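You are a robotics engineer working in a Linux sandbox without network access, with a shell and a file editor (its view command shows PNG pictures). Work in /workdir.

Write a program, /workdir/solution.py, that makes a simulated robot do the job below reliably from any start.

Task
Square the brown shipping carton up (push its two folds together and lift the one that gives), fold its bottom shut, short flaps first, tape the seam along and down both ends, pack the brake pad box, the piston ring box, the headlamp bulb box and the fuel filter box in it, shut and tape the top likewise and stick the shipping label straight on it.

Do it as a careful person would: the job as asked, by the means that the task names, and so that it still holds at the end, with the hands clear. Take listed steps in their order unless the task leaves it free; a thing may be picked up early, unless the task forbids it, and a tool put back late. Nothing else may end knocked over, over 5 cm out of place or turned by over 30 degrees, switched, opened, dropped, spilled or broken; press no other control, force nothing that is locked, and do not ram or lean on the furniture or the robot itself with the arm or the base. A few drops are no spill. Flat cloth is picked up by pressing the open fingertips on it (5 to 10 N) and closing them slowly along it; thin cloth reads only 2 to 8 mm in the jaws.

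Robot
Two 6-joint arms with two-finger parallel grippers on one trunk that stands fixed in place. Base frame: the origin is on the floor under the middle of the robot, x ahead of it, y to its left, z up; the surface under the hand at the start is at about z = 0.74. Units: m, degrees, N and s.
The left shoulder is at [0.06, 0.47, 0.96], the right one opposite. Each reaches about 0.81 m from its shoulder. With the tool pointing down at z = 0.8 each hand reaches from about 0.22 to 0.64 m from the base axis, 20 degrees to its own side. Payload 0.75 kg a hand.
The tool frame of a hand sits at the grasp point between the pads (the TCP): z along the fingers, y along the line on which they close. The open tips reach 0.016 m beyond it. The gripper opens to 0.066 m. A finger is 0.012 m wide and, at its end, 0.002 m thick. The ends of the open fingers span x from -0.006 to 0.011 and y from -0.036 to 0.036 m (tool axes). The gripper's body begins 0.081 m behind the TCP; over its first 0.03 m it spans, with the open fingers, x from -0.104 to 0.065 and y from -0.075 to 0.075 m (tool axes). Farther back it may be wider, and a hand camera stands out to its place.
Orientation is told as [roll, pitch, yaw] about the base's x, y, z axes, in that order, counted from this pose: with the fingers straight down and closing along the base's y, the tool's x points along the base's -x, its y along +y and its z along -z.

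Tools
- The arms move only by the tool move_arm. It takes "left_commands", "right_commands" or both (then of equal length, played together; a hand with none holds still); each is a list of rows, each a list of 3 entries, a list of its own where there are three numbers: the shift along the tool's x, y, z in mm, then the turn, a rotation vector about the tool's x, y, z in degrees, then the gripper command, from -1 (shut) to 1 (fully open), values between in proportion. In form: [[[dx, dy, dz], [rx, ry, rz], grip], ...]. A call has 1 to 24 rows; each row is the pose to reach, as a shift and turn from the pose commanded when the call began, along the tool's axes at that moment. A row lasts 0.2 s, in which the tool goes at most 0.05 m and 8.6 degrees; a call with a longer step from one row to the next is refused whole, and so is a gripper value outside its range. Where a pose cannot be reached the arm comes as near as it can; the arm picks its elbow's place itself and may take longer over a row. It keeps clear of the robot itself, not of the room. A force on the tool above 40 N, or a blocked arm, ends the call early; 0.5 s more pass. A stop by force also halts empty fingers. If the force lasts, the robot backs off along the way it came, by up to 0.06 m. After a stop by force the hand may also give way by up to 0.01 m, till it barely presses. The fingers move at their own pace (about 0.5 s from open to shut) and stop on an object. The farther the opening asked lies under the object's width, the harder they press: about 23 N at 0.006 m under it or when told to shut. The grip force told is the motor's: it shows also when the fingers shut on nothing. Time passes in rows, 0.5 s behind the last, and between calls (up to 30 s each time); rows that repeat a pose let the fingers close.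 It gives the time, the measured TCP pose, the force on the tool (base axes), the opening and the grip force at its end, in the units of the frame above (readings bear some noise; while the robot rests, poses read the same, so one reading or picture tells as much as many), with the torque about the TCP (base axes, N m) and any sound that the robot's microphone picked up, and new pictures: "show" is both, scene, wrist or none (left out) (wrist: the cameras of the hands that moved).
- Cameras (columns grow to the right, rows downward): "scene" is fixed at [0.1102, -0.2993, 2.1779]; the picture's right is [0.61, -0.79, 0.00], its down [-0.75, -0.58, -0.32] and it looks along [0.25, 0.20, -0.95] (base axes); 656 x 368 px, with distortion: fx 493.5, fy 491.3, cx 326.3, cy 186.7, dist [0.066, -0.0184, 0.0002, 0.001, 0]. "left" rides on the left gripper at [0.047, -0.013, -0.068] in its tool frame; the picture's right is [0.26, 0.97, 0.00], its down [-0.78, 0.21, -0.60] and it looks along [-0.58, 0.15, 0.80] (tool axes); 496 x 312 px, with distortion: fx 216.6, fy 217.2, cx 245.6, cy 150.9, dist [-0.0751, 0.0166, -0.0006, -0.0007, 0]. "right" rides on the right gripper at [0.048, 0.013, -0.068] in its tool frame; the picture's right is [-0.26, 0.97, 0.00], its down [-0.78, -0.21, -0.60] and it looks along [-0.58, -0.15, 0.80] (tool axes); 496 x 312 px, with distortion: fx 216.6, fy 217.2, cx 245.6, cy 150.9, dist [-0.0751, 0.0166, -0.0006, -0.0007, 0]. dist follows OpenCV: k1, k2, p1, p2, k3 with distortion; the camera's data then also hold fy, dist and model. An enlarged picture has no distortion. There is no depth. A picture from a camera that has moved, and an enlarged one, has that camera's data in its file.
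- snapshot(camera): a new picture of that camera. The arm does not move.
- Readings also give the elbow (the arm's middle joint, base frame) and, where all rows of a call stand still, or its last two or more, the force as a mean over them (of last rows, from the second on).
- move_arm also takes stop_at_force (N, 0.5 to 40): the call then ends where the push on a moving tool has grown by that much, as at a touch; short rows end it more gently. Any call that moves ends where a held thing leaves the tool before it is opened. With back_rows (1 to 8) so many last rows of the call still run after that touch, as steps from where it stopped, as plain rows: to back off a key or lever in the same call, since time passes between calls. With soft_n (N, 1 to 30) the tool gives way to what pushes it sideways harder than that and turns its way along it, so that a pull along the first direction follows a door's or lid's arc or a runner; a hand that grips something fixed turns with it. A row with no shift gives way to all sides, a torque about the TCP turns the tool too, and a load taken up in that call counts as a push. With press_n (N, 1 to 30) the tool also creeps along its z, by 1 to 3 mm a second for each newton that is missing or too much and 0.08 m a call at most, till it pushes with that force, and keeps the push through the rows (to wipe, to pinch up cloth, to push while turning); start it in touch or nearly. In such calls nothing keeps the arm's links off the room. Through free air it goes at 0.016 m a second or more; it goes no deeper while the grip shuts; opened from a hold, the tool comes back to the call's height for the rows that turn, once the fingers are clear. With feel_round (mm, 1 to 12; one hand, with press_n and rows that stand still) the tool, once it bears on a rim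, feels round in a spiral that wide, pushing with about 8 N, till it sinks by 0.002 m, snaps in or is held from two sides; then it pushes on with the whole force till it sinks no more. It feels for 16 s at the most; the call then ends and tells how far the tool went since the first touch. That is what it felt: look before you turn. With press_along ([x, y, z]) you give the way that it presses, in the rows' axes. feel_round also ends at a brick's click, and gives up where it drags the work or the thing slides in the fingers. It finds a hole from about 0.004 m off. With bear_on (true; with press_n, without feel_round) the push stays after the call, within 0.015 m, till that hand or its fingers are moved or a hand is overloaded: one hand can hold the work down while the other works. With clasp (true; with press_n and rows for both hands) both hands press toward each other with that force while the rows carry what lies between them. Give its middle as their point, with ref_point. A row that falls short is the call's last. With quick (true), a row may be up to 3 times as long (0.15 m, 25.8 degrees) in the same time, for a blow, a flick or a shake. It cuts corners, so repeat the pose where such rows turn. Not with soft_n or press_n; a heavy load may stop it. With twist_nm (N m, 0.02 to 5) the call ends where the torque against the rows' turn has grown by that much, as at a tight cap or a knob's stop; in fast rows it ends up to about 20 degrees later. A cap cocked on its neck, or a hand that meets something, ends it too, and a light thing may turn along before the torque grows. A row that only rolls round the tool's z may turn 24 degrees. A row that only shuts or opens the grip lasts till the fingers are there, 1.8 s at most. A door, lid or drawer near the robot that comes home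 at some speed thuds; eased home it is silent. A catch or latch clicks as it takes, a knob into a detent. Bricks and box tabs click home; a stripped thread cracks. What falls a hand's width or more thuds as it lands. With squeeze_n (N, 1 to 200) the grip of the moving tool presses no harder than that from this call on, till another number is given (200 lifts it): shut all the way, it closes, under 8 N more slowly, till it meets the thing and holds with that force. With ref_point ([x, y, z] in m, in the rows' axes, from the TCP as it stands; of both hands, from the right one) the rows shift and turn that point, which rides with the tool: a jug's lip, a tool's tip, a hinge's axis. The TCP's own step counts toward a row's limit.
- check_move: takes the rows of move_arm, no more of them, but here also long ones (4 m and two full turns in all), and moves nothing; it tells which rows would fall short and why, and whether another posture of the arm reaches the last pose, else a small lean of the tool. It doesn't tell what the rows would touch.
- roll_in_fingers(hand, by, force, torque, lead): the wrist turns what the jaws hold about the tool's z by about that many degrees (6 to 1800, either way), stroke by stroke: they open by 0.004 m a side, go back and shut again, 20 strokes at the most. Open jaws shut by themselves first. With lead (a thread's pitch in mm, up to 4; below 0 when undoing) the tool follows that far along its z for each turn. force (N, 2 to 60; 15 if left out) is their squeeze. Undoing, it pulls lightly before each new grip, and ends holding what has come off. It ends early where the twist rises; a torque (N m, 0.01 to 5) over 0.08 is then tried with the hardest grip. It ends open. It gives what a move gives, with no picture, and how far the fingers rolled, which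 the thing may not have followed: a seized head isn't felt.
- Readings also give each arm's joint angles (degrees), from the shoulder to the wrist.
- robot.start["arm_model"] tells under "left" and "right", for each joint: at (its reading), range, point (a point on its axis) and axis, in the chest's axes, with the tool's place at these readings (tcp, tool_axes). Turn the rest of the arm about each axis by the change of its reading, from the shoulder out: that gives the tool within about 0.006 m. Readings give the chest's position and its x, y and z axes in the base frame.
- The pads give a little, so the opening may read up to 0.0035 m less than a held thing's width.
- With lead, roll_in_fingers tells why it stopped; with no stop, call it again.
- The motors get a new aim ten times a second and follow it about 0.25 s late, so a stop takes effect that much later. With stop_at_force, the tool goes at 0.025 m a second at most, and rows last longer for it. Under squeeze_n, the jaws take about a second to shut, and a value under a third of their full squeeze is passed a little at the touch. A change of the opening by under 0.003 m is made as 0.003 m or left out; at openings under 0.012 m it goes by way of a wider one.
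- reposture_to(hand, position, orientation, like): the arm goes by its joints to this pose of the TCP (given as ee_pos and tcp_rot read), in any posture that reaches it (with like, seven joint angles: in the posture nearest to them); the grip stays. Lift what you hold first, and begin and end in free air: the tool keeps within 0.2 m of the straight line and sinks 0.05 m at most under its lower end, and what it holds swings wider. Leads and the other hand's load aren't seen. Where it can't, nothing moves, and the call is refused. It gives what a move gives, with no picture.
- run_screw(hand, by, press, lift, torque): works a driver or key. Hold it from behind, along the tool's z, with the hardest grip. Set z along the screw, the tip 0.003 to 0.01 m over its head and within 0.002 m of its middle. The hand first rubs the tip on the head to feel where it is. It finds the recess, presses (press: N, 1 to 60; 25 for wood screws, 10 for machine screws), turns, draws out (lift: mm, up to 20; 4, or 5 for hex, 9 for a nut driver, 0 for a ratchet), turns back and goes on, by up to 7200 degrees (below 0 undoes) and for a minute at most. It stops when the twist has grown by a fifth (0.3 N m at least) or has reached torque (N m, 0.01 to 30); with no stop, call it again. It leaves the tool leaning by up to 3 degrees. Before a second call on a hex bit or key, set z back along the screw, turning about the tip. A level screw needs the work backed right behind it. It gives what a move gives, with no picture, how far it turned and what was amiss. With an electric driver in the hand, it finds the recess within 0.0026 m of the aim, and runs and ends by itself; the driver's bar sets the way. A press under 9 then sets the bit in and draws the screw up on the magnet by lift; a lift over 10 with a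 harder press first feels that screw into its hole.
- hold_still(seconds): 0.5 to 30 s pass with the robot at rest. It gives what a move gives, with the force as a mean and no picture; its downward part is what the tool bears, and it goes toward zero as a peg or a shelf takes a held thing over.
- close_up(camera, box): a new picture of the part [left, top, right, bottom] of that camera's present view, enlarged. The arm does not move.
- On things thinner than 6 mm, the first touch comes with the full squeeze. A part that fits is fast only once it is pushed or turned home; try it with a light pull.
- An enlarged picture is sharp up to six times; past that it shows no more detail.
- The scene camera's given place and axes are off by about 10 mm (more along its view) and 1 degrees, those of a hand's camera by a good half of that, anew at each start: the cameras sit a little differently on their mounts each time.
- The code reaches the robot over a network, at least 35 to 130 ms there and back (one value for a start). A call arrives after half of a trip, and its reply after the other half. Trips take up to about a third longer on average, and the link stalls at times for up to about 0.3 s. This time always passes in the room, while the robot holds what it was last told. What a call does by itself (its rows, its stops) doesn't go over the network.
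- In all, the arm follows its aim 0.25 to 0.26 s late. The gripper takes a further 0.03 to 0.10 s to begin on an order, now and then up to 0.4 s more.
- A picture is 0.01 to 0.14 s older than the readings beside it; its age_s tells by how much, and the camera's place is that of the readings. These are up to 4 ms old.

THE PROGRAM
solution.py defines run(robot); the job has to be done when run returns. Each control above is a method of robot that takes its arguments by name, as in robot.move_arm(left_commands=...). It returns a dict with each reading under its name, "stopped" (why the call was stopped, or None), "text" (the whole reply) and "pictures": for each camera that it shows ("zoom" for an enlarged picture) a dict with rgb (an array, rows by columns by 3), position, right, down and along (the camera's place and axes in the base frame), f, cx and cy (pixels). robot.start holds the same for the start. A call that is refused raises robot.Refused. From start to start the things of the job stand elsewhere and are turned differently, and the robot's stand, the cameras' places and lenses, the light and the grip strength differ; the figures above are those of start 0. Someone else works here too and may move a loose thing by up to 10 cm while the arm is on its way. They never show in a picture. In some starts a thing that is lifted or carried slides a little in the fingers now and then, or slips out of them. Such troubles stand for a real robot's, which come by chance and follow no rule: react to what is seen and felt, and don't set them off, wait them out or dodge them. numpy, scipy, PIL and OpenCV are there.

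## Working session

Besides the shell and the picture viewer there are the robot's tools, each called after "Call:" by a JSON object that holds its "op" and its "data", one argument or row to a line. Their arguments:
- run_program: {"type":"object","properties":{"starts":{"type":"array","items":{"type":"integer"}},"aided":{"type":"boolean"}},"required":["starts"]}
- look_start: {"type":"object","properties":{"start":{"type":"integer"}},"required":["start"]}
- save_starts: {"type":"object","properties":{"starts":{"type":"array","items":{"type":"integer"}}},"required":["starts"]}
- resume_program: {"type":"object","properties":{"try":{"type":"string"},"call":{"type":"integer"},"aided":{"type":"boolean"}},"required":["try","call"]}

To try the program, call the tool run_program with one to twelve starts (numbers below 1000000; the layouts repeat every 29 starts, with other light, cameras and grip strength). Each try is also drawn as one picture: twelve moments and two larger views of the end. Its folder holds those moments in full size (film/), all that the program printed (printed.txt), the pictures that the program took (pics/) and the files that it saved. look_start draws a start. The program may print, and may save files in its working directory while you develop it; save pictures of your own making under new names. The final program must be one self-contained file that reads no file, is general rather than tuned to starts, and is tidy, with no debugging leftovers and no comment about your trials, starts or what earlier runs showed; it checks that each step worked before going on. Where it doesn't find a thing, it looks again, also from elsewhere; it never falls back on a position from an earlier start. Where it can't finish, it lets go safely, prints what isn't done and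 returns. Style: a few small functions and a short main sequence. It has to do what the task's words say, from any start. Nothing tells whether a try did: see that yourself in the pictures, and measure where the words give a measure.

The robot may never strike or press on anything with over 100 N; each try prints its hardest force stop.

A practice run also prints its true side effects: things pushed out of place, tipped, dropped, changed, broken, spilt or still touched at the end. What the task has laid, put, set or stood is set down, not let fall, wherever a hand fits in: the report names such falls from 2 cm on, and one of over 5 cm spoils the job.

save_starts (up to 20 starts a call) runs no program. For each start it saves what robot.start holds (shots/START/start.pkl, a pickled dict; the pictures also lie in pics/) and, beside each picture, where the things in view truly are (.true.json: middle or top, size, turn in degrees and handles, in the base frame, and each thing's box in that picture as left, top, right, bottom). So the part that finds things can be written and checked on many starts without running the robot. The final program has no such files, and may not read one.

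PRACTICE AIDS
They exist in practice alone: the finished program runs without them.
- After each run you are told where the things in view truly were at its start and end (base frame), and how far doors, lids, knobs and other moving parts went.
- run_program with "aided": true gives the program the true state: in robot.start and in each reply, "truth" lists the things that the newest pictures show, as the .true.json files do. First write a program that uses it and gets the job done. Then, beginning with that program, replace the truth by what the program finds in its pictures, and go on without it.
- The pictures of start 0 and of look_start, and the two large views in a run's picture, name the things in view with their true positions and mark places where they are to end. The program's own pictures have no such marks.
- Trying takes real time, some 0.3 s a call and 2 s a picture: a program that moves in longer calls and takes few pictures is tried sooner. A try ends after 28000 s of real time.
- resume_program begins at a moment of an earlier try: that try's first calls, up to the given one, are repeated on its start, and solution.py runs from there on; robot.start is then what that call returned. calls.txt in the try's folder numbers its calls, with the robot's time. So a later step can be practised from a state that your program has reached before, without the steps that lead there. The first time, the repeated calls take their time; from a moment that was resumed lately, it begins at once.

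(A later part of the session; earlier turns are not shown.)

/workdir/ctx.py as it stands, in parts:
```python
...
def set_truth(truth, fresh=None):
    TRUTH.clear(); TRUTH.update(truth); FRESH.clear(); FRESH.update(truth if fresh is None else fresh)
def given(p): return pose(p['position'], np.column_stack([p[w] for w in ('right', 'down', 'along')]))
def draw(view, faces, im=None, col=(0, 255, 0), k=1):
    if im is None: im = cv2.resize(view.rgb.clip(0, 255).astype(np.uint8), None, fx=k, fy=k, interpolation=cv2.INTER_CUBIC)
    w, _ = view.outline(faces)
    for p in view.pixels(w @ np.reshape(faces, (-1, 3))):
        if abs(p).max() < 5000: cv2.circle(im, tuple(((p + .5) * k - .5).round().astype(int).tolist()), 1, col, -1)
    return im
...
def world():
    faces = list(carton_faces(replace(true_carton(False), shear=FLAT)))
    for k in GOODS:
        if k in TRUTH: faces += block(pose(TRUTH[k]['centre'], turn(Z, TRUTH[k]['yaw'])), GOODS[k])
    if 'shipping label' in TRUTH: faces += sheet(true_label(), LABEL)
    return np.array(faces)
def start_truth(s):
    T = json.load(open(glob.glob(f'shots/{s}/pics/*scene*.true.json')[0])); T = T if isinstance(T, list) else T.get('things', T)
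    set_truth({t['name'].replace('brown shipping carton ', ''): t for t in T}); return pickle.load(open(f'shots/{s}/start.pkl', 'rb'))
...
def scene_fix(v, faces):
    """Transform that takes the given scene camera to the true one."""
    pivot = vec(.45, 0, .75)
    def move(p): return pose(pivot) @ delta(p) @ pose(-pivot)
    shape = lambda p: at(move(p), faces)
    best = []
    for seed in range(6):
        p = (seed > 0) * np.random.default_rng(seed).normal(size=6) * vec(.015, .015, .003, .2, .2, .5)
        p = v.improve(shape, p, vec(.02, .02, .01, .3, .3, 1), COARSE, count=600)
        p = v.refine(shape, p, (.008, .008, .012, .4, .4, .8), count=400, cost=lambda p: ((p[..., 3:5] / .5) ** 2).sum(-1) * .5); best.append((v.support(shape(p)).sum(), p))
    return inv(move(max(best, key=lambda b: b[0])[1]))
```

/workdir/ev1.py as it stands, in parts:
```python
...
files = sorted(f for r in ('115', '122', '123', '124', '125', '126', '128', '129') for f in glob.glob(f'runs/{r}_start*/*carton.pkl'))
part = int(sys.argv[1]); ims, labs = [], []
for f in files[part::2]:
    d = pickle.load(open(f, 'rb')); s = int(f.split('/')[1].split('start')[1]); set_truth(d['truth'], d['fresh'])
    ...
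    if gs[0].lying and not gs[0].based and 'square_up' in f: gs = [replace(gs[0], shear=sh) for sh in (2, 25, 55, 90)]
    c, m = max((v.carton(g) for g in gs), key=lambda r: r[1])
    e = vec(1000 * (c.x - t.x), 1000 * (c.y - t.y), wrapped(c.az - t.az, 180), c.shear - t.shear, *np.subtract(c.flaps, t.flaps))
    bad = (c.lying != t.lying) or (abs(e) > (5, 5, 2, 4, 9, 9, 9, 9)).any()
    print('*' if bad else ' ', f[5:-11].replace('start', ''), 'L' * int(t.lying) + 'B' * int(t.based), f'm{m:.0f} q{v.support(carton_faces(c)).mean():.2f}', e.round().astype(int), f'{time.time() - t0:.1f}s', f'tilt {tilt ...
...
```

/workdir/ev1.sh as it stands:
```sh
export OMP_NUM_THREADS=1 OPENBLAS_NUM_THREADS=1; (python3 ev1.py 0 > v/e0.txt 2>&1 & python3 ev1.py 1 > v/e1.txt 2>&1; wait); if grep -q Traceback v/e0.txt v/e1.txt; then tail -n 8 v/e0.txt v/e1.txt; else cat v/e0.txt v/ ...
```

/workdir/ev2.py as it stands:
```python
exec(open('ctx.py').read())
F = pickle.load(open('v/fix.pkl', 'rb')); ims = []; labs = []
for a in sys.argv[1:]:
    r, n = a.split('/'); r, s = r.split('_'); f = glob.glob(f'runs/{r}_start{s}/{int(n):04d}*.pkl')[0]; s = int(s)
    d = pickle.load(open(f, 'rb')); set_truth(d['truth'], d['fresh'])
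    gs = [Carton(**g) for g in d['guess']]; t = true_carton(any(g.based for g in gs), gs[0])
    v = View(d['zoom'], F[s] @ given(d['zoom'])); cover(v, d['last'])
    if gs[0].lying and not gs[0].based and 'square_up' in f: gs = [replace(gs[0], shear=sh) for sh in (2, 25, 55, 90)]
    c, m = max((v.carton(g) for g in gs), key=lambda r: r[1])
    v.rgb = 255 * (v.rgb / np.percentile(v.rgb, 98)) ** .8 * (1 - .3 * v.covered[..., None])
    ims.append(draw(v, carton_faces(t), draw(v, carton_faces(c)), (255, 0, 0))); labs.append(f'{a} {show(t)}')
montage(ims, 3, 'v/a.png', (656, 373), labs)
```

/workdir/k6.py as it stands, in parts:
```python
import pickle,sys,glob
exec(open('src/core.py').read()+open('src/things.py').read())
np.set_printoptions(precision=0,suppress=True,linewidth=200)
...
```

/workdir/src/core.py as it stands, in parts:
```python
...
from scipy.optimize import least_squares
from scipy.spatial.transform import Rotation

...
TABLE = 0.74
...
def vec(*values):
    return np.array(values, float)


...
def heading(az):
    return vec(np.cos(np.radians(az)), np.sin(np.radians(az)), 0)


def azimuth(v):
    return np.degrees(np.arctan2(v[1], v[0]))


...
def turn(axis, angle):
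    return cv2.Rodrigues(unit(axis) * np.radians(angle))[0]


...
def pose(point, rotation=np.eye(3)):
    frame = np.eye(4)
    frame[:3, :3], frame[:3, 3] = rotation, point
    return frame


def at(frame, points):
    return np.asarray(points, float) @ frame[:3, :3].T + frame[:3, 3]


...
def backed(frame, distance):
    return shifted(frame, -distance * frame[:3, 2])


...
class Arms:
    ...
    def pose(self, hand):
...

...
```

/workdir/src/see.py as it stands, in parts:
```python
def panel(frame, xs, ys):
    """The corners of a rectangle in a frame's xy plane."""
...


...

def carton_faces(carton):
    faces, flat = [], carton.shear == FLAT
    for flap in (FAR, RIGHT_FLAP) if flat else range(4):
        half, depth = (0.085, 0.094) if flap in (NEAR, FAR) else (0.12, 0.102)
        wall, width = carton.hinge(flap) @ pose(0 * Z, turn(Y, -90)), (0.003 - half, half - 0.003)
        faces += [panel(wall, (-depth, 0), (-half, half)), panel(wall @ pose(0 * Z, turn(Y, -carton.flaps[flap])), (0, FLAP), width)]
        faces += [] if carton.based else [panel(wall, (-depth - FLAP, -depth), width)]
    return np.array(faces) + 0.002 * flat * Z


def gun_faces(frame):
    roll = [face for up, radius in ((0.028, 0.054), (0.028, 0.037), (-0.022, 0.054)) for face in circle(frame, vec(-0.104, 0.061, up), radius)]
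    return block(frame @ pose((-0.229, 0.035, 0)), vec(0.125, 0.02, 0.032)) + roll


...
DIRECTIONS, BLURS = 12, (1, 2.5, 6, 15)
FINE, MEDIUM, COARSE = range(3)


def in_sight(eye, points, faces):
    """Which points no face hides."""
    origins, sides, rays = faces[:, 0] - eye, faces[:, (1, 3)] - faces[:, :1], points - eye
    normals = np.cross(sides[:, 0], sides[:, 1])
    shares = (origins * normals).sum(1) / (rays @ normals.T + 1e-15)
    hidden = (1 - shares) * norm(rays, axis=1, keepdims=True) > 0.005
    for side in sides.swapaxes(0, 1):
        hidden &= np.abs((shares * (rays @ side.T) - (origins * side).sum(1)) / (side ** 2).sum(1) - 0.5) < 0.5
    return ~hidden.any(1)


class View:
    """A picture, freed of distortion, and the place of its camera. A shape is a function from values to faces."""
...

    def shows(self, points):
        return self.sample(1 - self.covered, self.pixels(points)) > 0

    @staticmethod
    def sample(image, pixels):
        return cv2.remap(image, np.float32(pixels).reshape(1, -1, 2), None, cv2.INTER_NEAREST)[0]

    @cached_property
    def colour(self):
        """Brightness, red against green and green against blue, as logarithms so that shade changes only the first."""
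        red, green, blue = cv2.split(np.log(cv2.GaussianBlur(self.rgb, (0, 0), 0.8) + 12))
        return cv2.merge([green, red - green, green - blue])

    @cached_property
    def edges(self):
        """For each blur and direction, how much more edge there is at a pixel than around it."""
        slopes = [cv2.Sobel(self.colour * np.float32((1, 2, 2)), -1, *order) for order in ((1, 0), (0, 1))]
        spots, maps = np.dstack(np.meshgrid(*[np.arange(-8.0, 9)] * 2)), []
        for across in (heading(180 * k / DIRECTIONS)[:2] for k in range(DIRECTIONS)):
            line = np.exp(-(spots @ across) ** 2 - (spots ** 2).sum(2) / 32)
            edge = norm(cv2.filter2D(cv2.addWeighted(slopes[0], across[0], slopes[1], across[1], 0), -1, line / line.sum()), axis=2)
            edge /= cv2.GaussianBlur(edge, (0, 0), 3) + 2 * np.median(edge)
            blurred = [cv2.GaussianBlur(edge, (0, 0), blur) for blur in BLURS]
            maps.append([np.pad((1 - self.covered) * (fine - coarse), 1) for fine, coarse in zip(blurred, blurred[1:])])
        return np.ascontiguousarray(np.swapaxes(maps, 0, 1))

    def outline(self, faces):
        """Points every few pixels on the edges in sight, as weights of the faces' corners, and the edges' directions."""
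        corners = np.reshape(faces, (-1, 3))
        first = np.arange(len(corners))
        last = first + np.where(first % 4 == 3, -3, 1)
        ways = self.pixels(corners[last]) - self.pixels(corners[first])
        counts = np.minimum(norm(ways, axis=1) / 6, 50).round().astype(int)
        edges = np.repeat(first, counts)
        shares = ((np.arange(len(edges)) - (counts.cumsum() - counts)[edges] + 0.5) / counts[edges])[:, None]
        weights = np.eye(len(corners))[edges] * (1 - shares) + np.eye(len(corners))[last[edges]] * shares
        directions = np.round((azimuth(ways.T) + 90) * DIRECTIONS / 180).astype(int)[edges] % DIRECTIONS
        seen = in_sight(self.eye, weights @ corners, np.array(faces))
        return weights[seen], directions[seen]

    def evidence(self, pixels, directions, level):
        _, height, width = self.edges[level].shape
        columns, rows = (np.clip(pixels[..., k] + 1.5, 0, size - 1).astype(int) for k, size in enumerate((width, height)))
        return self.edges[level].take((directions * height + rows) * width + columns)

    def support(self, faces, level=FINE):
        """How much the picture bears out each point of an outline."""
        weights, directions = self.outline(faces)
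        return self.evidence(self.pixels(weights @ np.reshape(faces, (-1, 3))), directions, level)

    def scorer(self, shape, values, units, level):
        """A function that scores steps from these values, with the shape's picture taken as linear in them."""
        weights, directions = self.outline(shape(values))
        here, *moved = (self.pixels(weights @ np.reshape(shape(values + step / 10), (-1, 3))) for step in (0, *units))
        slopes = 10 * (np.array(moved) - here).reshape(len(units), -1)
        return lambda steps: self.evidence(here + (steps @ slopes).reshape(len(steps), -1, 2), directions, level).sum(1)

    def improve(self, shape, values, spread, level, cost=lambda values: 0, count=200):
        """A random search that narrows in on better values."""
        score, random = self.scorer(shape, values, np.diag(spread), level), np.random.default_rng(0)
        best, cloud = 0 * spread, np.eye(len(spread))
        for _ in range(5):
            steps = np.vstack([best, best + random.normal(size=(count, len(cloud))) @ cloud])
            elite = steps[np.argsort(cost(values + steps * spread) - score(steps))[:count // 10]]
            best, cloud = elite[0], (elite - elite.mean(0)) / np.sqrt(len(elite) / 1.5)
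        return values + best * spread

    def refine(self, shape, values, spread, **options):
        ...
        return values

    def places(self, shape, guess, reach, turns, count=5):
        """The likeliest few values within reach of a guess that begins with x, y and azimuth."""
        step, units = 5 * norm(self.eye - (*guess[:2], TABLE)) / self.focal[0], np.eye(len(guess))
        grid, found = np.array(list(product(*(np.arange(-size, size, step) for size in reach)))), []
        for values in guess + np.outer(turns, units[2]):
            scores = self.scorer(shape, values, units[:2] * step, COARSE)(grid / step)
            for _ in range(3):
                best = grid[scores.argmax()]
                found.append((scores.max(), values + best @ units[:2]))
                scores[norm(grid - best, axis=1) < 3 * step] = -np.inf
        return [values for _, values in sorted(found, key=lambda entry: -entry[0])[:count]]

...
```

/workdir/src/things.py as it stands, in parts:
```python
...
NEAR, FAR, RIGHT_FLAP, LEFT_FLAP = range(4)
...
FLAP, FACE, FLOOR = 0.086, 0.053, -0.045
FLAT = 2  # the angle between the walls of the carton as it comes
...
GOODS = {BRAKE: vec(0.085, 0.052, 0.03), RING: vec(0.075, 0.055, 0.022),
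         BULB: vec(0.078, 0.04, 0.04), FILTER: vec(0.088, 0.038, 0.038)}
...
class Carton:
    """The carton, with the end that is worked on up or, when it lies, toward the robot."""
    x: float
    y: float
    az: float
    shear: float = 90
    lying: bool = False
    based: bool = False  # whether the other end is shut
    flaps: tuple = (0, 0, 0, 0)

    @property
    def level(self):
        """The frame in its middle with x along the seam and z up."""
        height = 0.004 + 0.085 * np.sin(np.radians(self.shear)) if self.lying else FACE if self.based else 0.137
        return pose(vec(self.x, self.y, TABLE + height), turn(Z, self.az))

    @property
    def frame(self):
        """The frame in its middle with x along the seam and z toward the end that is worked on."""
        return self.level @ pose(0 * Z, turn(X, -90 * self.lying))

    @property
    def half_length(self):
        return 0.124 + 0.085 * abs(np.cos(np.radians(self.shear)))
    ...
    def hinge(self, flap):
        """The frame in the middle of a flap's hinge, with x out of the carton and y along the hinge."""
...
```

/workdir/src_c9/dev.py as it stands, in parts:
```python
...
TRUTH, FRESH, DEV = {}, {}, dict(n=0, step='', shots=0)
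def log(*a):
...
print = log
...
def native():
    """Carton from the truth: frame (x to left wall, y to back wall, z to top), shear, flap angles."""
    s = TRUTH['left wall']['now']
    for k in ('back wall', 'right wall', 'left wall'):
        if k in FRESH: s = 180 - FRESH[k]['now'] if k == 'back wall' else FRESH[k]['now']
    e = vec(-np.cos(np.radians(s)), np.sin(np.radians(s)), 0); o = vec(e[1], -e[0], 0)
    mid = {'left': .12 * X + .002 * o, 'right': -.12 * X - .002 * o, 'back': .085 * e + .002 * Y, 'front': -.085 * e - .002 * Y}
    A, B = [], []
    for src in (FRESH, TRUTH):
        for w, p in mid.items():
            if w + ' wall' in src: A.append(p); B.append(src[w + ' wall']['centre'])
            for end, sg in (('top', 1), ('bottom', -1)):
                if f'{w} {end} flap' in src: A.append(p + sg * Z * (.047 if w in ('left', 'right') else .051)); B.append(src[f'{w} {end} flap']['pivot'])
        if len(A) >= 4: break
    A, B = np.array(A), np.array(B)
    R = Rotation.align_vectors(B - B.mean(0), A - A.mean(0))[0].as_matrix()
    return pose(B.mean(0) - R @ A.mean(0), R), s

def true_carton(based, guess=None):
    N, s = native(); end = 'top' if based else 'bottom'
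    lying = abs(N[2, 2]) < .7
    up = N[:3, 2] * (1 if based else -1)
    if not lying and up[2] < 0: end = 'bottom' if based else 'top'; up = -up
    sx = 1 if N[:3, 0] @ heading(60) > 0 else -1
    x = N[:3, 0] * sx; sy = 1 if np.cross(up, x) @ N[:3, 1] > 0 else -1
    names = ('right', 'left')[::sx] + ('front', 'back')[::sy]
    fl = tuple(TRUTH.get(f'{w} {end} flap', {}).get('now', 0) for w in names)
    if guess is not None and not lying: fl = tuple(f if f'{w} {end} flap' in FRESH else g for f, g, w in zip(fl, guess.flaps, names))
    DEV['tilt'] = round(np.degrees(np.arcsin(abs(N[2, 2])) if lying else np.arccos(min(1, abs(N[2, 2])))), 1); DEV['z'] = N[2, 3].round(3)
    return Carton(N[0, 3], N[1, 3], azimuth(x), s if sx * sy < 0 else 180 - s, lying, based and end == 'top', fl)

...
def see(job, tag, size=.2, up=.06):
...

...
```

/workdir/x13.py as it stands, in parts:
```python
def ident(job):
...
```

```bash
cd /workdir; python3 - <<'E'
s = open('src/see.py').read()
a = s.index('def carton_faces'); b = s.index('def gun_faces')
s = s[:a] + '''def carton_faces(carton, eye):
    """The walls and flaps, each on the side of the card that faces the eye."""
    faces = []
    for flap in (FAR, RIGHT_FLAP) if carton.shear == FLAT else range(4):
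        half, depth = (0.085, 0.094) if flap in (NEAR, FAR) else (0.12, 0.102)
        wall = carton.hinge(flap) @ pose(0 * Z, turn(Y, -90))
        parts = [(wall, (-depth, 0), half), (wall @ pose(0 * Z, turn(Y, -carton.flaps[flap])), (0, FLAP), half - 0.003),
                 (wall, (-depth - FLAP, -depth), half - 0.003)]
        for frame, xs, width in parts[:3 - carton.based]:
            faces.append(panel(backed(frame, 0.002 * np.sign(frame[:3, 2] @ (frame[:3, 3] - eye))), xs, (-width, width)))
    return faces


''' + s[b:]
a = s.index('    @cached_property\n    def edges'); b = s.index('    def improve')
s = s[:a] + '''    @cached_property
    def edges(self):
        """For each blur and direction, how much more edge there is at a pixel than around it; a cut edge shows by its flutes."""
        slopes = [cv2.Sobel(self.colour * np.float32((1, 2, 2)), -1, *order) for order in ((1, 0), (0, 1))]
        spots, maps = np.dstack(np.meshgrid(*[np.arange(-8.0, 9)] * 2)), []
        for x, y, _ in (heading(180 * k / DIRECTIONS) for k in range(DIRECTIONS)):
            line = np.exp(-(spots @ (x, y)) ** 2 - (spots ** 2).sum(2) / 32)
            step, ripple = cv2.addWeighted(slopes[0], x, slopes[1], y, 0), (slopes[0] * y - slopes[1] * x)[..., 0]
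            step, mean, size = (cv2.filter2D(np.float32(image), -1, line / line.sum()) for image in (step, ripple, np.abs(ripple)))
            edge = norm(step, axis=2) + RIPPLE * (size - np.abs(mean))
            edge /= cv2.GaussianBlur(edge, (0, 0), 3) + 2 * np.median(edge)
            blurred = [cv2.GaussianBlur(edge, (0, 0), blur) for blur in BLURS]
            maps.append([np.pad((1 - self.covered) * (fine - coarse - least), 1)
                         for fine, coarse, least in zip(blurred, blurred[1:], LEAST)])
        return np.ascontiguousarray(np.swapaxes(maps, 0, 1))

    def outline(self, faces):
        """Points every few pixels on the edges in sight, as mixtures of the corners, with their directions and weights."""
        corners = np.reshape(faces, (-1, 3))
        first = np.arange(len(corners))
        last = first + np.where(first % 4 == 3, -3, 1)
        ways = self.pixels(corners[last]) - self.pixels(corners[first])
        counts = np.minimum(norm(ways, axis=1) / 6, 50).round().astype(int)
        edges = np.repeat(first, counts)
        shares = ((np.arange(len(edges)) - (counts.cumsum() - counts)[edges] + 0.5) / counts[edges])[:, None]
        mix = np.eye(len(corners))[edges] * (1 - shares) + np.eye(len(corners))[last[edges]] * shares
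        directions = np.round((azimuth(ways.T) + 90) * DIRECTIONS / 180).astype(int)[edges] % DIRECTIONS
        seen = in_sight(self.eye, mix @ corners, np.array(faces))
        pixels = self.pixels(mix[seen] @ corners)
        return mix[seen], directions[seen], 1 / KDTree(pixels).query_ball_point(pixels, 4.5, return_length=True) ** CROWD

    def scorer(self, shape, values, units, level):
        """A function that tells how well the shape's edges show after steps from these values, taken as linear in them."""
        mix, directions, weights = self.outline(shape(values))
        here, *moved = (self.pixels(mix @ np.reshape(shape(values + step / 10), (-1, 3))) for step in (0, *units))
        slopes, (_, height, width) = np.reshape([10 * (pixels - here) for pixels in moved], (len(units), here.size)), self.edges[level].shape

        def score(steps):
            pixels = np.clip(here + (steps @ slopes).reshape(len(steps), -1, 2) + 1.5, 0, (width - 1, height - 1)).astype(int)
            return self.edges[level].take((directions * height + pixels[..., 1]) * width + pixels[..., 0]) @ weights

        return score

    def support(self, faces):
        return self.scorer(lambda _: faces, 0, [], FINE)(np.zeros((1, 0)))[0]

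''' + s[b:]
a = s.index('    def places'); 
s = s[:a] + '''    def search(self, shape, guesses, reach, spread, cost=lambda values: 0):
        """The best values within reach of any of these guesses, which begin with x and y."""
        step, units = 5 * norm(self.eye - (*guesses[0][:2], TABLE)) / self.focal[0], np.eye(len(spread))[:2]
        grid, found = np.array(list(product(*(np.arange(-size, size, step) for size in reach)))), []
        for values in guesses:
            scores = self.scorer(shape, values, units * step, COARSE)(grid / step)
            for _ in range(3):
                found.append((scores.max(), values + grid[scores.argmax()] @ units))
                scores[norm(grid - grid[scores.argmax()], axis=1) < 3 * step] = -np.inf
        starts = [guesses[0]] + [values for _, values in sorted(found, key=lambda entry: -entry[0])[:6]]
        fits = [self.refine(shape, values, spread, cost=cost) for values in starts]
        return max(fits, key=lambda values: self.support(shape(values)) - cost(values))

    def find(self, faces, height, guess, reach, turns):
        """The frame of a thing that lies level at this height, and the picture's support for it."""
        def frame(values):
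            return pose((*values[:2], height), turn(Z, values[2]))

        model = np.array(faces(np.eye(4)))
        best = frame(self.search(lambda values: at(frame(values), model), guess + np.outer(turns, Z), reach, (0.008, 0.008, 4)))
        return best, self.support(at(best, model))

    def carton(self, guess):
        """The carton of this kind that fits best, and how well."""
        def state(values):
            return replace(guess, x=values[0], y=values[1], az=values[2], shear=values[3], flaps=tuple(values[4:]))

        def shape(values):
            return carton_faces(state(values), self.eye)

        def cost(values):
            return np.abs(values - first) @ vec(20, 20, 0.05, 0.03, *[0.3 if guess.lying else FLAPCOST] * 4)

        def merit(values):
            return self.support(shape(values)) - cost(values)

        first, steps = vec(guess.x, guess.y, guess.az, guess.shear, *guess.flaps), np.eye(8)
        spread = vec(0.006, 0.006, 3, *[5 * (guess.shear != FLAT)] * 5)
        skews = (0,) if guess.based or guess.shear == FLAT else (0, -12, 12)
        guesses = [first + az * steps[2] + skew * steps[3] for az in (0, -7, 7, -14, 14, -21, 21) for skew in skews]
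        best = self.search(shape, guesses, (0.11, 0.11), spread, cost)
        for flap in (7, 6, 5, 4) if not guess.lying else ():
            best = max([best] + [best + (angle - best[flap]) * steps[flap] for angle in range(-48, 106, 2)], key=merit)
        best = self.refine(shape, best, spread / 2, cost=cost)
        return state(best), merit(best)
'''
s = s.replace("FINE, MEDIUM, COARSE = range(3)\n", "FINE, MEDIUM, COARSE = range(3)\nLEAST, RIPPLE, CROWD, FLAPCOST = (0.05, 0.02, 0.0), 1.5, 1, 0.02\n")
open('src/see.py', 'w').write(s)
s = open('src/core.py').read().replace("from scipy.spatial.transform", "from scipy.spatial import KDTree\nfrom scipy.spatial.transform"); open('src/core.py', 'w').write(s)
s = open('ctx.py').read().replace("w, _ = view.outline(faces)", "w = view.outline(faces)[0]").replace("list(carton_faces(replace(true_carton(False), shear=FLAT)))", "carton_faces(replace(true_carton(False), shear=FLAT), vec(0,0,2))").replace("v.support(shape(p)).sum()", "v.support(shape(p))")
s += "exec(os.environ.get('SET', ''))\n"; open('ctx.py', 'w').write(s)
s = open('src/dev.py').read().replace("if len(A) >= 4: break", "if len(A) >= 3 and np.linalg.svd(np.array(A) - np.mean(A, 0))[1][1] > .02: break")
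s = s.replace("    A, B = np.array(A), np.array(B)\n", "    A, B = np.array(A), np.array(B); DEV['stale'] = src is TRUTH\n")
s = s.replace("    if guess is not None and not lying: fl =", "    DEV['flaps seen'] = np.array([f'{w} {end} flap' in FRESH for w in names])\n    if guess is not None and not lying: fl =")
open('src/dev.py', 'w').write(s)
s = open('ev1.py').read().replace("carton_faces(t)", "carton_faces(t, v.eye)").replace("carton_faces(c)", "carton_faces(c, v.eye)").replace(" q{v.support(carton_faces(c, v.eye)).mean():.2f}", "")
s = s.replace("    v = View(", "    if tilt > 5 or DEV['stale']: continue\n    v = View(").replace("    bad =", "    e[4:] *= DEV['flaps seen'] * (not t.lying)\n    bad =").replace("(5, 5, 2, 4, 9, 9, 9, 9)", "(5, 5, 2, 4, 8, 8, 8, 8)").replace("(2, 25, 55, 90)", "(2, 25, 57, 90)")
open('ev1.py', 'w').write(s)
s = open('ev2.py').read().replace("carton_faces(t)", "carton_faces(t, v.eye)").replace("carton_faces(c)", "carton_faces(c, v.eye)"); open('ev2.py', 'w').write(s)
E
time bash ev1.sh '^\*'
```

```text
* 115_0/0191_fold_long_flaps m15 [ 26 -20 -14 14 -2 -6 78 41] 3.2s 
* 115_15/0137_fold_long_flaps m19 [ -7 -3 1 3 -2 -11 -17 -29] 4.7s 
* 115_25/0077_stand_up L m43 [ -2 -14 0 10 0 0 0 0] 3.6s 
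* 115_25/0095_stand_up m38 [-5 4 0 0 0 -5 0 9] 6.9s tilt 3.1
* 115_25/0097_spread m39 [-5 4 0 -1 0 -5 0 9] 3.2s tilt 3.1
* 115_25/0174_fold_long_flaps m13 [ 3 -3 -1 1 -1 -18 15 90] 3.6s 
* 115_25/0221_fold_long_flaps m16 [ 0 -3 0 4 -11 -12 14 105] 3.7s 
* 122_15/0144_fold_long_flaps m14 [ 0 6 0 0 9 -3 -6 4] 3.1s 
* 122_15/0155_fold_long_flaps m15 [ 0 2 1 -2 9 -1 3 -10] 4.5s 
* 123_15/0143_fold_long_flaps m19 [ -2 -1 1 0 9 -10 -5 -2] 2.9s 
* 123_15/0152_fold_long_flaps m45 [ 1 1 0 -2 3 6 -79 3] 2.7s 
* 123_15/0173_fold_long_flaps m21 [ -1 0 0 -1 -9 -13 -1 0] 2.7s 
* 123_15/0182_fold_long_flaps m24 [ 0 0 0 -1 9 -52 0 -29] 2.7s 
* 124_15/0191_fold_long_flaps m48 [ 0 0 0 -1 2 4 -78 3] 2.8s 
* 125_15/0175_fold_long_flaps m29 [ -1 1 0 0 -15 1 -2 1] 2.9s 
* 126_15/0339_tip_over m23 [ -3 1 1 0 0 1 -78 0] 5.8s 
* 126_15/0372_tip_over m28 [ 0 2 0 0 -93 -94 -48 -91] 4.9s 
* 126_15/0401_tip_over m25 [ -1 -2 0 0 0 -95 -49 -90] 4.5s 
* 126_15/0430_tip_over m25 [ 0 -1 0 0 -91 -94 -48 -91] 4.5s 
* 129_15/0160_fold_long_flaps m18 [ 2 2 1 -3 2 -70 1 -24] 2.8s 
* 129_15/0170_fold_long_flaps m27 [ -1 1 0 0 -15 0 -88 1] 4.5s 
* 129_15/0282_tip_over m22 [-2 3 0 0 0 9 0 2] 5.8s 
* 129_15/0335_tip_over m31 [ -3 -6 0 -1 0 -96 -20 -89] 5.4s 
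* 129_15/0385_tip_over m30 [ -2 -4 0 -1 0 -95 -17 -90] 4.4s 
* 129_15/0438_tip_over m27 [ -2 -4 0 -1 0 -95 -91 -90] 4.8s 
* 129_3/0135_fold_long_flaps m14 [ 0 1 0 0 -9 -1 -4 -5] 4.2s 
* 129_3/0147_fold_long_flaps m15 [ -1 1 0 -1 6 0 -46 0] 3.4s 
* 129_3/0251_tip_over m23 [ -1 2 0 0 -3 0 -42 -6] 8.5s 
* 129_3/0324_stand_up B m38 [ 0 0 0 0 3 -2 1 25] 2.9s 
* 129_3/0328_spread B m39 [ 0 -1 0 -1 3 -2 1 15] 3.0s 
* 129_8/0047_square_up L m41 [ -5 -35 0 24 0 0 0 0] 6.7s 
* 129_8/0066_square_up L m41 [ -6 -35 0 24 0 0 0 0] 5.1s 
110
real	4m9.430s
user	7m50.320s
sys	0m8.650s
```

```bash
cd /workdir; python3 - <<'E'
s = open('src/see.py').read()
s = s.replace("keepdims=True) > 0.005", "keepdims=True) > 0.0035")
s = s.replace("*[0.3 if guess.lying else FLAPCOST] * 4)", "*[0.3 if guess.lying else 0.08 if guess.shut else 0.02] * 4)")
s = s.replace("""        for flap in (7, 6, 5, 4) if not guess.lying else ():
            best = max([best] + [best + (angle - best[flap]) * steps[flap] for angle in range(-48, 106, 2)], key=merit)
""", """        angles = range(45, 70, 3) if guess.shut else range(-48, 106, 3)
        for flap in () if guess.lying else (7, 6) if guess.shut else (7, 6, 5, 4):
            best = max([best] + [best + (angle - best[flap]) * steps[flap] for angle in angles], key=merit)
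""")
s = s.replace("skews = (0,) if guess.based or guess.shear == FLAT else", "skews = (0,) if guess.based or guess.shut or guess.shear == FLAT else")
s = s.replace("LEAST, RIPPLE, CROWD, FLAPCOST = (0.05, 0.02, 0.0), 1.5, 1, 0.02", "LEAST, RIPPLE, CROWD = (0.05, 0.02, 0.0), 1.5, 1")
open('src/see.py', 'w').write(s)
s = open('src/things.py').read()
s = s.replace("""    @property
    def half_length""", """    @property
    def shut(self):
        return min(self.flaps[2:]) > 78

    @property
    def half_length""")
open('src/things.py', 'w').write(s)
s = open('ev1.py').read()
s = s.replace("    c, m = max(", "    if 'tip_over' in f and len(gs) > 1: gs.append(Carton(.48, gs[0].y, 90, flaps=(90,) * 4))\n    c, m = max(").replace("for f in files[part::2]:", "files = [f for f in files if re.search(os.environ.get('PAT', '.'), f)]\nfor f in files[part::2]:")
s = s.replace("f'm{m:.0f}'", "f'm{m:.0f}/{v.support(carton_faces(t, v.eye)):.0f}'")
open('ev1.py', 'w').write(s)
E
time PAT='long_flaps|tip_over|129_start3/03' bash ev1.sh '^\*'
```

```text
* 115_0/0191_fold_long_flaps m18/22 [ 53 -35 0 0 -4 1 36 36] 2.5s 
* 115_15/0137_fold_long_flaps m19/12 [ 1 1 1 -3 -11 -15 -1 -17] 1.7s 
* 115_25/0174_fold_long_flaps m14/12 [ 3 -2 0 1 -2 -13 11 96] 1.7s 
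* 115_25/0198_fold_long_flaps m14/19 [ 0 0 0 0 -1 -13 1 96] 2.4s 
* 115_25/0221_fold_long_flaps m20/12 [ 1 -2 0 0 -8 -9 1 101] 1.7s 
* 122_15/0144_fold_long_flaps m13/3 [ 0 6 0 0 -1 0 -5 4] 2.4s 
* 123_15/0173_fold_long_flaps m22/15 [ -1 0 1 -1 -9 -15 -1 0] 2.0s 
* 125_15/0136_fold_long_flaps m53/28 [ -2 0 0 0 0 -14 2 0] 2.6s 
* 126_15/0372_tip_over m25/18 [ -1 1 0 0 -92 -95 -49 -90] 5.2s 
* 126_15/0401_tip_over m29/20 [ -1 -2 0 -1 0 -2 -23 0] 5.2s 
* 126_15/0430_tip_over m24/19 [ -1 -2 0 -1 -90 -95 -49 -90] 4.9s 
* 129_15/0282_tip_over m26/6 [ -2 0 0 0 0 2 0 -17] 6.7s 
* 129_15/0385_tip_over m33/19 [ -2 -1 0 0 0 -2 -21 1] 6.6s 
* 129_15/0438_tip_over m29/19 [ -2 -1 0 0 0 -2 -21 0] 4.3s 
* 129_3/0147_fold_long_flaps m12/7 [ -1 1 0 -1 -1 -1 -32 0] 1.9s 
* 129_3/0251_tip_over m32/7 [ -1 1 0 0 1 -1 -41 -40] 6.6s 
* 129_3/0324_stand_up B m38/26 [ 0 0 0 0 3 -2 1 20] 2.8s 
* 129_3/0328_spread B m39/28 [ 0 0 0 0 3 -2 1 15] 3.1s 
51
real	1m36.739s
user	2m42.418s
sys	0m4.468s
```

```bash
cd /workdir; export OMP_NUM_THREADS=1 OPENBLAS_NUM_THREADS=1; python3 ev2.py 115_0/191 115_25/174 129_3/147 129_3/251 129_3/324 125_15/136 126_15/372 129_15/282 129_8/47
```

```text
(no output)
```

View /workdir/v/a.png

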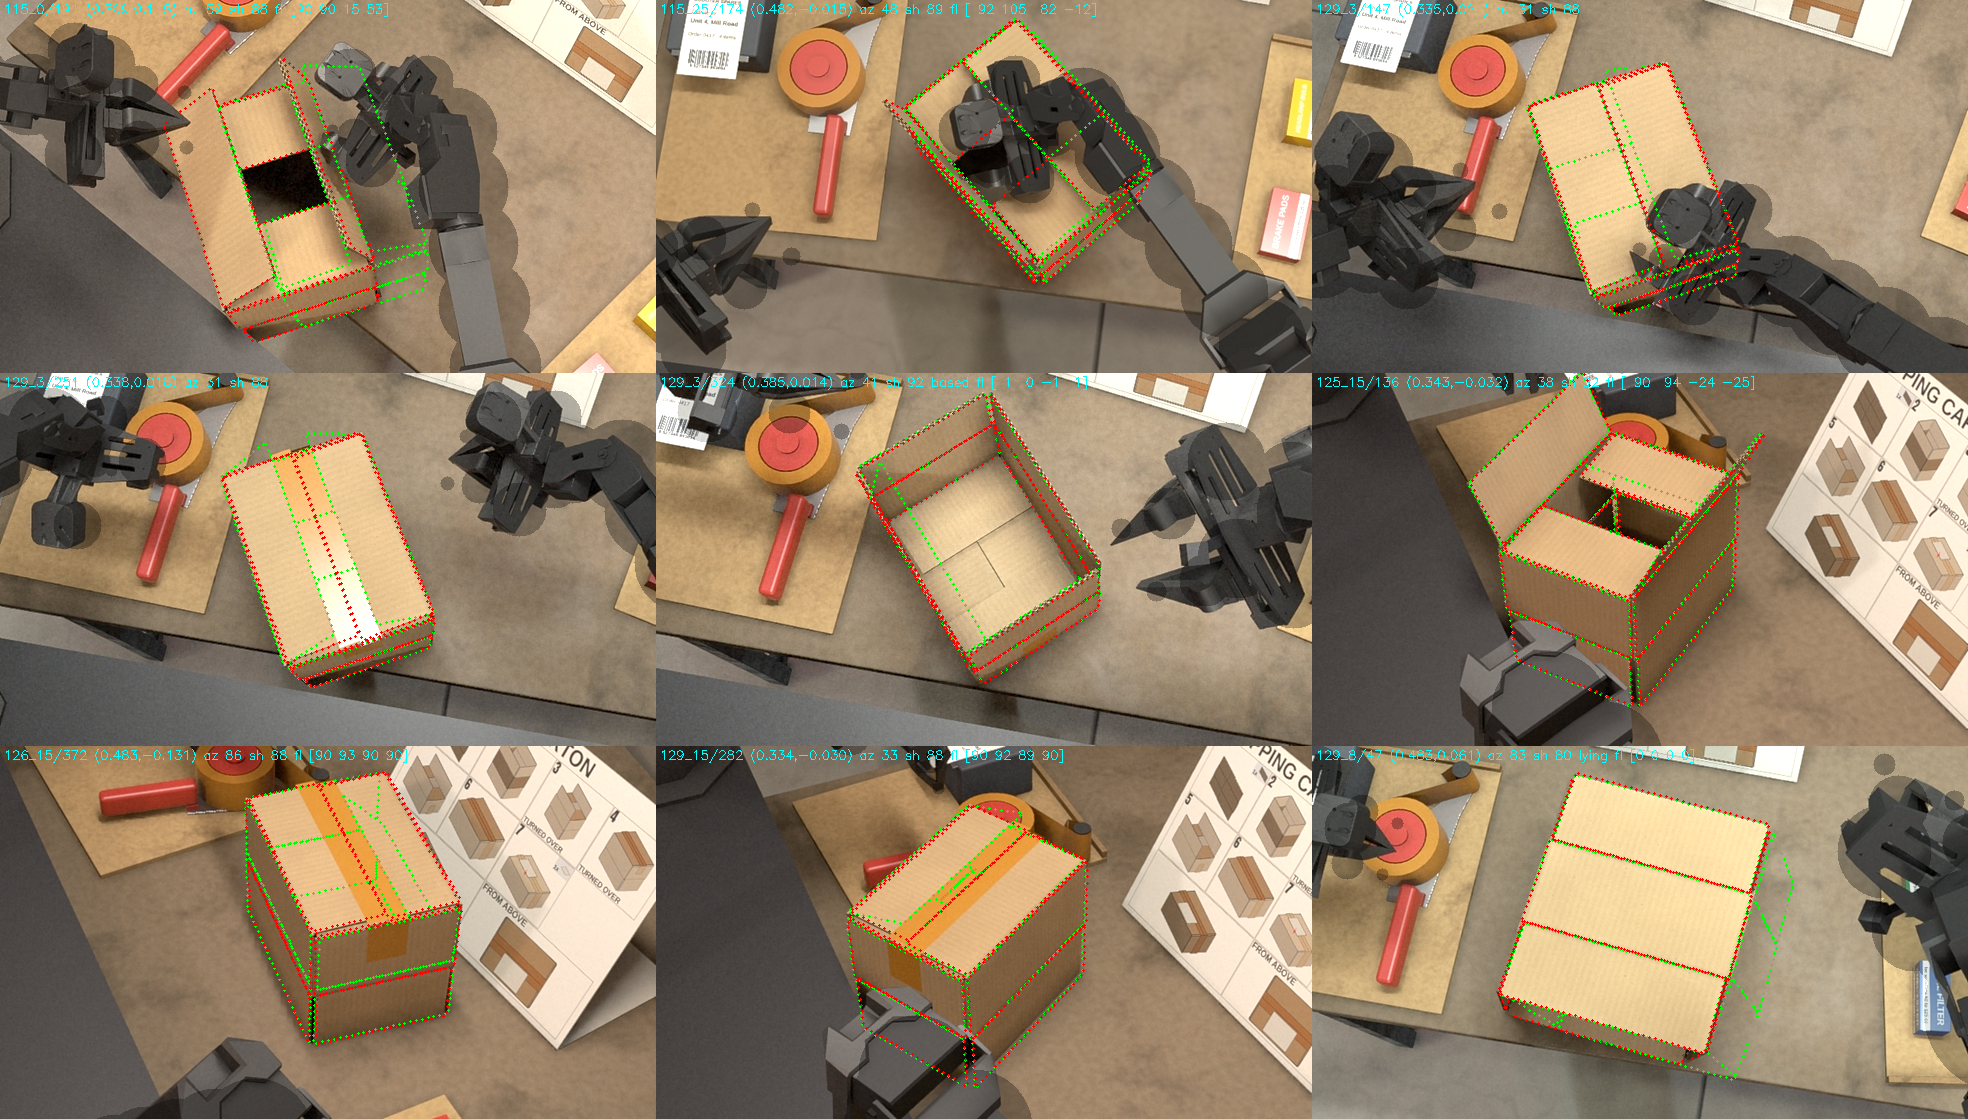

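```bash
cd /workdir; python3 - <<'E'
s = open('src/see.py').read()
a = s.index('    @cached_property\n    def edges'); b = s.index('    def outline')
s = s[:a] + '''    @cached_property
    def edges(self):
        """For each blur and direction, how much more edge there is at a pixel than around it: a step, a crease or a row of flutes."""
        def slope(image, x, y):
            return cv2.filter2D(image, -1, (x * np.outer((1, 2, 1), (-1, 0, 1)) + y * np.outer((-1, 0, 1), (1, 2, 1))) / 8)

        colour, spots, maps = self.colour * np.float32((1, 2, 2)), np.dstack(np.meshgrid(*[np.arange(-8.0, 9)] * 2)), []
        for x, y, _ in (heading(180 * k / DIRECTIONS) for k in range(DIRECTIONS)):
            line, ripple = np.exp(-(spots @ (x, y)) ** 2 - (spots ** 2).sum(2) / 32), slope(colour[..., 0], y, -x)
            step, mean, size = (cv2.filter2D(image, -1, line / line.sum()) for image in (slope(colour, x, y), ripple, np.abs(ripple)))
            edge = np.hypot(norm(step, axis=2), RIDGE * slope(step[..., 0], x, y)) + RIPPLE * (size - np.abs(mean))
            edge /= cv2.GaussianBlur(edge, (0, 0), 3) + 2 * np.median(edge)
            blurred = [cv2.GaussianBlur(edge, (0, 0), blur) for blur in BLURS]
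            maps.append([np.pad((1 - self.covered) * (fine - coarse - least), 1)
                         for fine, coarse, least in zip(blurred, blurred[1:], LEAST)])
        return np.ascontiguousarray(np.swapaxes(maps, 0, 1))

''' + s[b:]
s = s.replace("LEAST, RIPPLE, CROWD = (0.05, 0.02, 0.0), 1.5, 1", "LEAST, RIPPLE, CROWD, RIDGE = (0.04, 0.02, 0.0), 1.5, 1, 2")
a = s.index('    def carton(self')
s = s[:a] + '''    def carton(self, guess, loose=()):
        """The carton of this kind that fits best, and how well; the loose flaps may stand anyhow."""
        def state(values):
            return replace(guess, x=values[0], y=values[1], az=values[2], shear=values[3], flaps=tuple(values[4:]))

        def shape(values):
            return carton_faces(state(values), self.eye)

        def cost(values):
            return np.abs(values - first) @ vec(20, 20, 0.05, 0.03, *(0.04 if flap in loose else 0.25 for flap in range(4)))

        def merit(values):
            return self.support(shape(values)) - cost(values)

        first, steps = vec(guess.x, guess.y, guess.az, guess.shear, *guess.flaps), np.eye(8)
        spread = vec(0.006, 0.006, 3, *[5 * (guess.shear != FLAT)] * 5)
        skews = (0,) if guess.based or guess.shut or guess.shear == FLAT else (0, -12, 12)
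        guesses = [first + az * steps[2] + skew * steps[3] for az in (0, -7, 7, -14, 14, -21, 21) for skew in skews]
        best = self.search(shape, guesses, (0.11, 0.11), spread, cost)
        for flap in loose:
            best = max([best] + [best + (angle - best[4 + flap]) * steps[4 + flap] for angle in range(-48, 106, 3)], key=merit)
        best = self.refine(shape, best, spread / 2, cost=cost)
        return state(best), merit(best)
'''
open('src/see.py', 'w').write(s)
s = open('ev1.py').read()
s = s.replace("    c, m = max((v.carton(g)", "    loose = (0, 1) if 'short' in f else (2, 3) if re.search('long|spread|pack', f) else ()\n    if 'long' in f and gs[0].shut: gs.append(replace(gs[0], flaps=(90, 90, 53, -20)))\n    c, m = max((v.carton(g, loose)")
open('ev1.py', 'w').write(s)
s = open('ev2.py').read()
s = s.replace("    c, m = max((v.carton(g)", "    loose = (0, 1) if 'short' in f else (2, 3) if re.search('long|spread|pack', f) else ()\n    if 'long' in f and gs[0].shut: gs.append(replace(gs[0], flaps=(90, 90, 53, -20)))\n    c, m = max((v.carton(g, loose)")
open('ev2.py', 'w').write(s)
E
time bash ev1.sh '^\*'
```

```text
* 115_0/0191_fold_long_flaps m17/24 [ 35 -23 0 0 0 0 37 -80] 3.2s 
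* 115_15/0137_fold_long_flaps m16/10 [ 6 2 1 -7 -11 -14 -38 -120] 3.4s 
* 115_25/0095_stand_up m27/-14 [-5 4 0 -1 0 -4 0 9] 3.9s tilt 3.1
* 115_25/0097_spread m32/-12 [-5 4 0 0 0 -3 0 9] 3.4s tilt 3.1
* 115_25/0174_fold_long_flaps m16/14 [ 0 -1 -1 1 -1 -15 3 -3] 3.0s 
* 115_25/0198_fold_long_flaps m19/17 [ -1 0 0 0 -1 -13 0 -3] 4.6s 
* 115_25/0221_fold_long_flaps m21/13 [ 0 -1 0 0 -7 -10 3 -4] 3.6s 
* 123_15/0173_fold_long_flaps m17/13 [ -1 0 0 -1 -9 -15 0 2] 3.3s 
* 123_15/0182_fold_long_flaps m22/20 [ 0 -1 1 -2 5 9 -3 -30] 3.2s 
* 125_15/0167_fold_long_flaps m11/8 [ -1 0 1 -1 0 -4 -33 -113] 5.1s 
* 128_15/0340_tip_over m13/18 [-2 3 0 0 0 0 40 29] 6.2s 
* 129_3/0328_spread B m32/24 [ 1 0 0 0 2 -2 1 15] 1.7s 
110
real	3m18.795s
user	6m21.857s
sys	0m5.613s
```

```bash
cd /workdir; export OMP_NUM_THREADS=1 OPENBLAS_NUM_THREADS=1; python3 - <<'E'
exec(open('ctx.py').read())
F = pickle.load(open('v/fix.pkl', 'rb'))
def col(v, f, size):
    P = at(f, [(x*size[0], y*size[1], size[2]/2) for x in np.linspace(-.4,.4,7) for y in np.linspace(-.4,.4,7)]); px = v.pixels(P)
    c = v.sample(v.colour, px); c = c[(c[:,0]>np.log(50))]
    if len(c) < 40: return None
    return np.median(c[:,1:],0)
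def hs(c): return f'{azimuth(c):.0f}/{norm(c):.2f}'
for st in (0,3,15):
    D = pickle.load(open(f'runs/130_start{st}/ident.pkl', 'rb')); C = pickle.load(open(f'v/cams{st}.pkl', 'rb')); set_truth(D[-1]['truth'])
    for k in GOODS:
        out=[]
        for d,c in list(zip(D,C))[1:23:2]:
            x = col(View(d['pic'], c['cam']), pose(TRUTH[k]['centre'], turn(Z, TRUTH[k]['yaw'])), GOODS[k])
            if x is not None: out.append(hs(x))
        print(st, k[:6], *out)
    print(st,'card', *[hs(x) for d,c in list(zip(D,C))[2:44:6] if (x:=col(View(d['pic'], c['cam']), true_carton(False).level, (.3,.2,0))) is not None])
out=[]
for s in range(29):
    st = start_truth(s); p = st['pictures']['right']; v = View(p, given(p)); c = v.colour.reshape(-1,3); c = c[c[:,0]>np.log(90)]; out.append(hs(np.median(c[:,1:],0)))
print(*out)
E
```

```text
0 brake  10/0.38 8/0.66 10/0.62 9/0.58 8/0.85 10/0.60 8/0.69 11/0.53 9/0.63 9/0.48 10/0.54
0 piston 135/0.51 139/0.61 130/0.46 136/0.40 130/0.45 138/0.62 113/0.25 129/0.34
0 headla 79/1.02 77/0.76 77/0.89 78/1.00 77/0.89 78/0.95 75/0.72 76/0.81 77/0.95
0 fuel f -131/0.28 -127/0.26 -101/0.03 -124/0.19 -129/0.31 -129/0.31 -128/0.23 -124/0.19 -130/0.27
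0 card 56/0.42 56/0.43 56/0.43 56/0.43
3 brake  13/0.43 10/0.65 9/0.58 9/0.97 9/0.76 8/0.66 10/0.61 10/0.61 15/0.23
3 piston 138/0.57 139/0.56 139/0.46 139/0.47 136/0.35 142/0.61 141/0.51 135/0.44 129/0.25
3 headla 77/0.80 78/0.93 78/0.92 77/0.85 77/0.87 78/0.98 78/0.89 78/0.97 76/0.76
3 fuel f -131/0.27 -131/0.31 -131/0.31 -128/0.28 -128/0.27 -128/0.26 -131/0.28 -106/0.03 -127/0.22
3 card 58/0.41 56/0.42 57/0.41 58/0.41 59/0.39
15 brake  8/0.65 10/0.59 9/0.66 10/0.35 9/0.68 10/0.62 9/0.65 11/0.54 9/0.66
15 piston 135/0.26 141/0.45 135/0.36 143/0.72 141/0.51 138/0.50 140/0.48 135/0.40 136/0.37
15 headla 79/1.07 79/0.91 80/1.12 79/1.06 78/0.95 78/0.85 76/0.25 74/0.72 79/0.96
15 fuel f -132/0.25 -133/0.29 -135/0.34 -116/0.23 -131/0.28 -133/0.28 -115/0.14 -133/0.27 -130/0.24 -126/0.13
15 card 59/0.40 57/0.41 59/0.40 59/0.40
51/0.33 54/0.34 57/0.42 53/0.32 55/0.31 60/0.42 52/0.37 56/0.45 54/0.33 48/0.34 54/0.33 50/0.26 61/0.42 58/0.32 54/0.34 56/0.30 52/0.32 55/0.30 55/0.30 57/0.33 53/0.32 58/0.32 54/0.35 56/0.35 56/0.35 55/0.29 54/0.35 53/0.27 56/0.33
```

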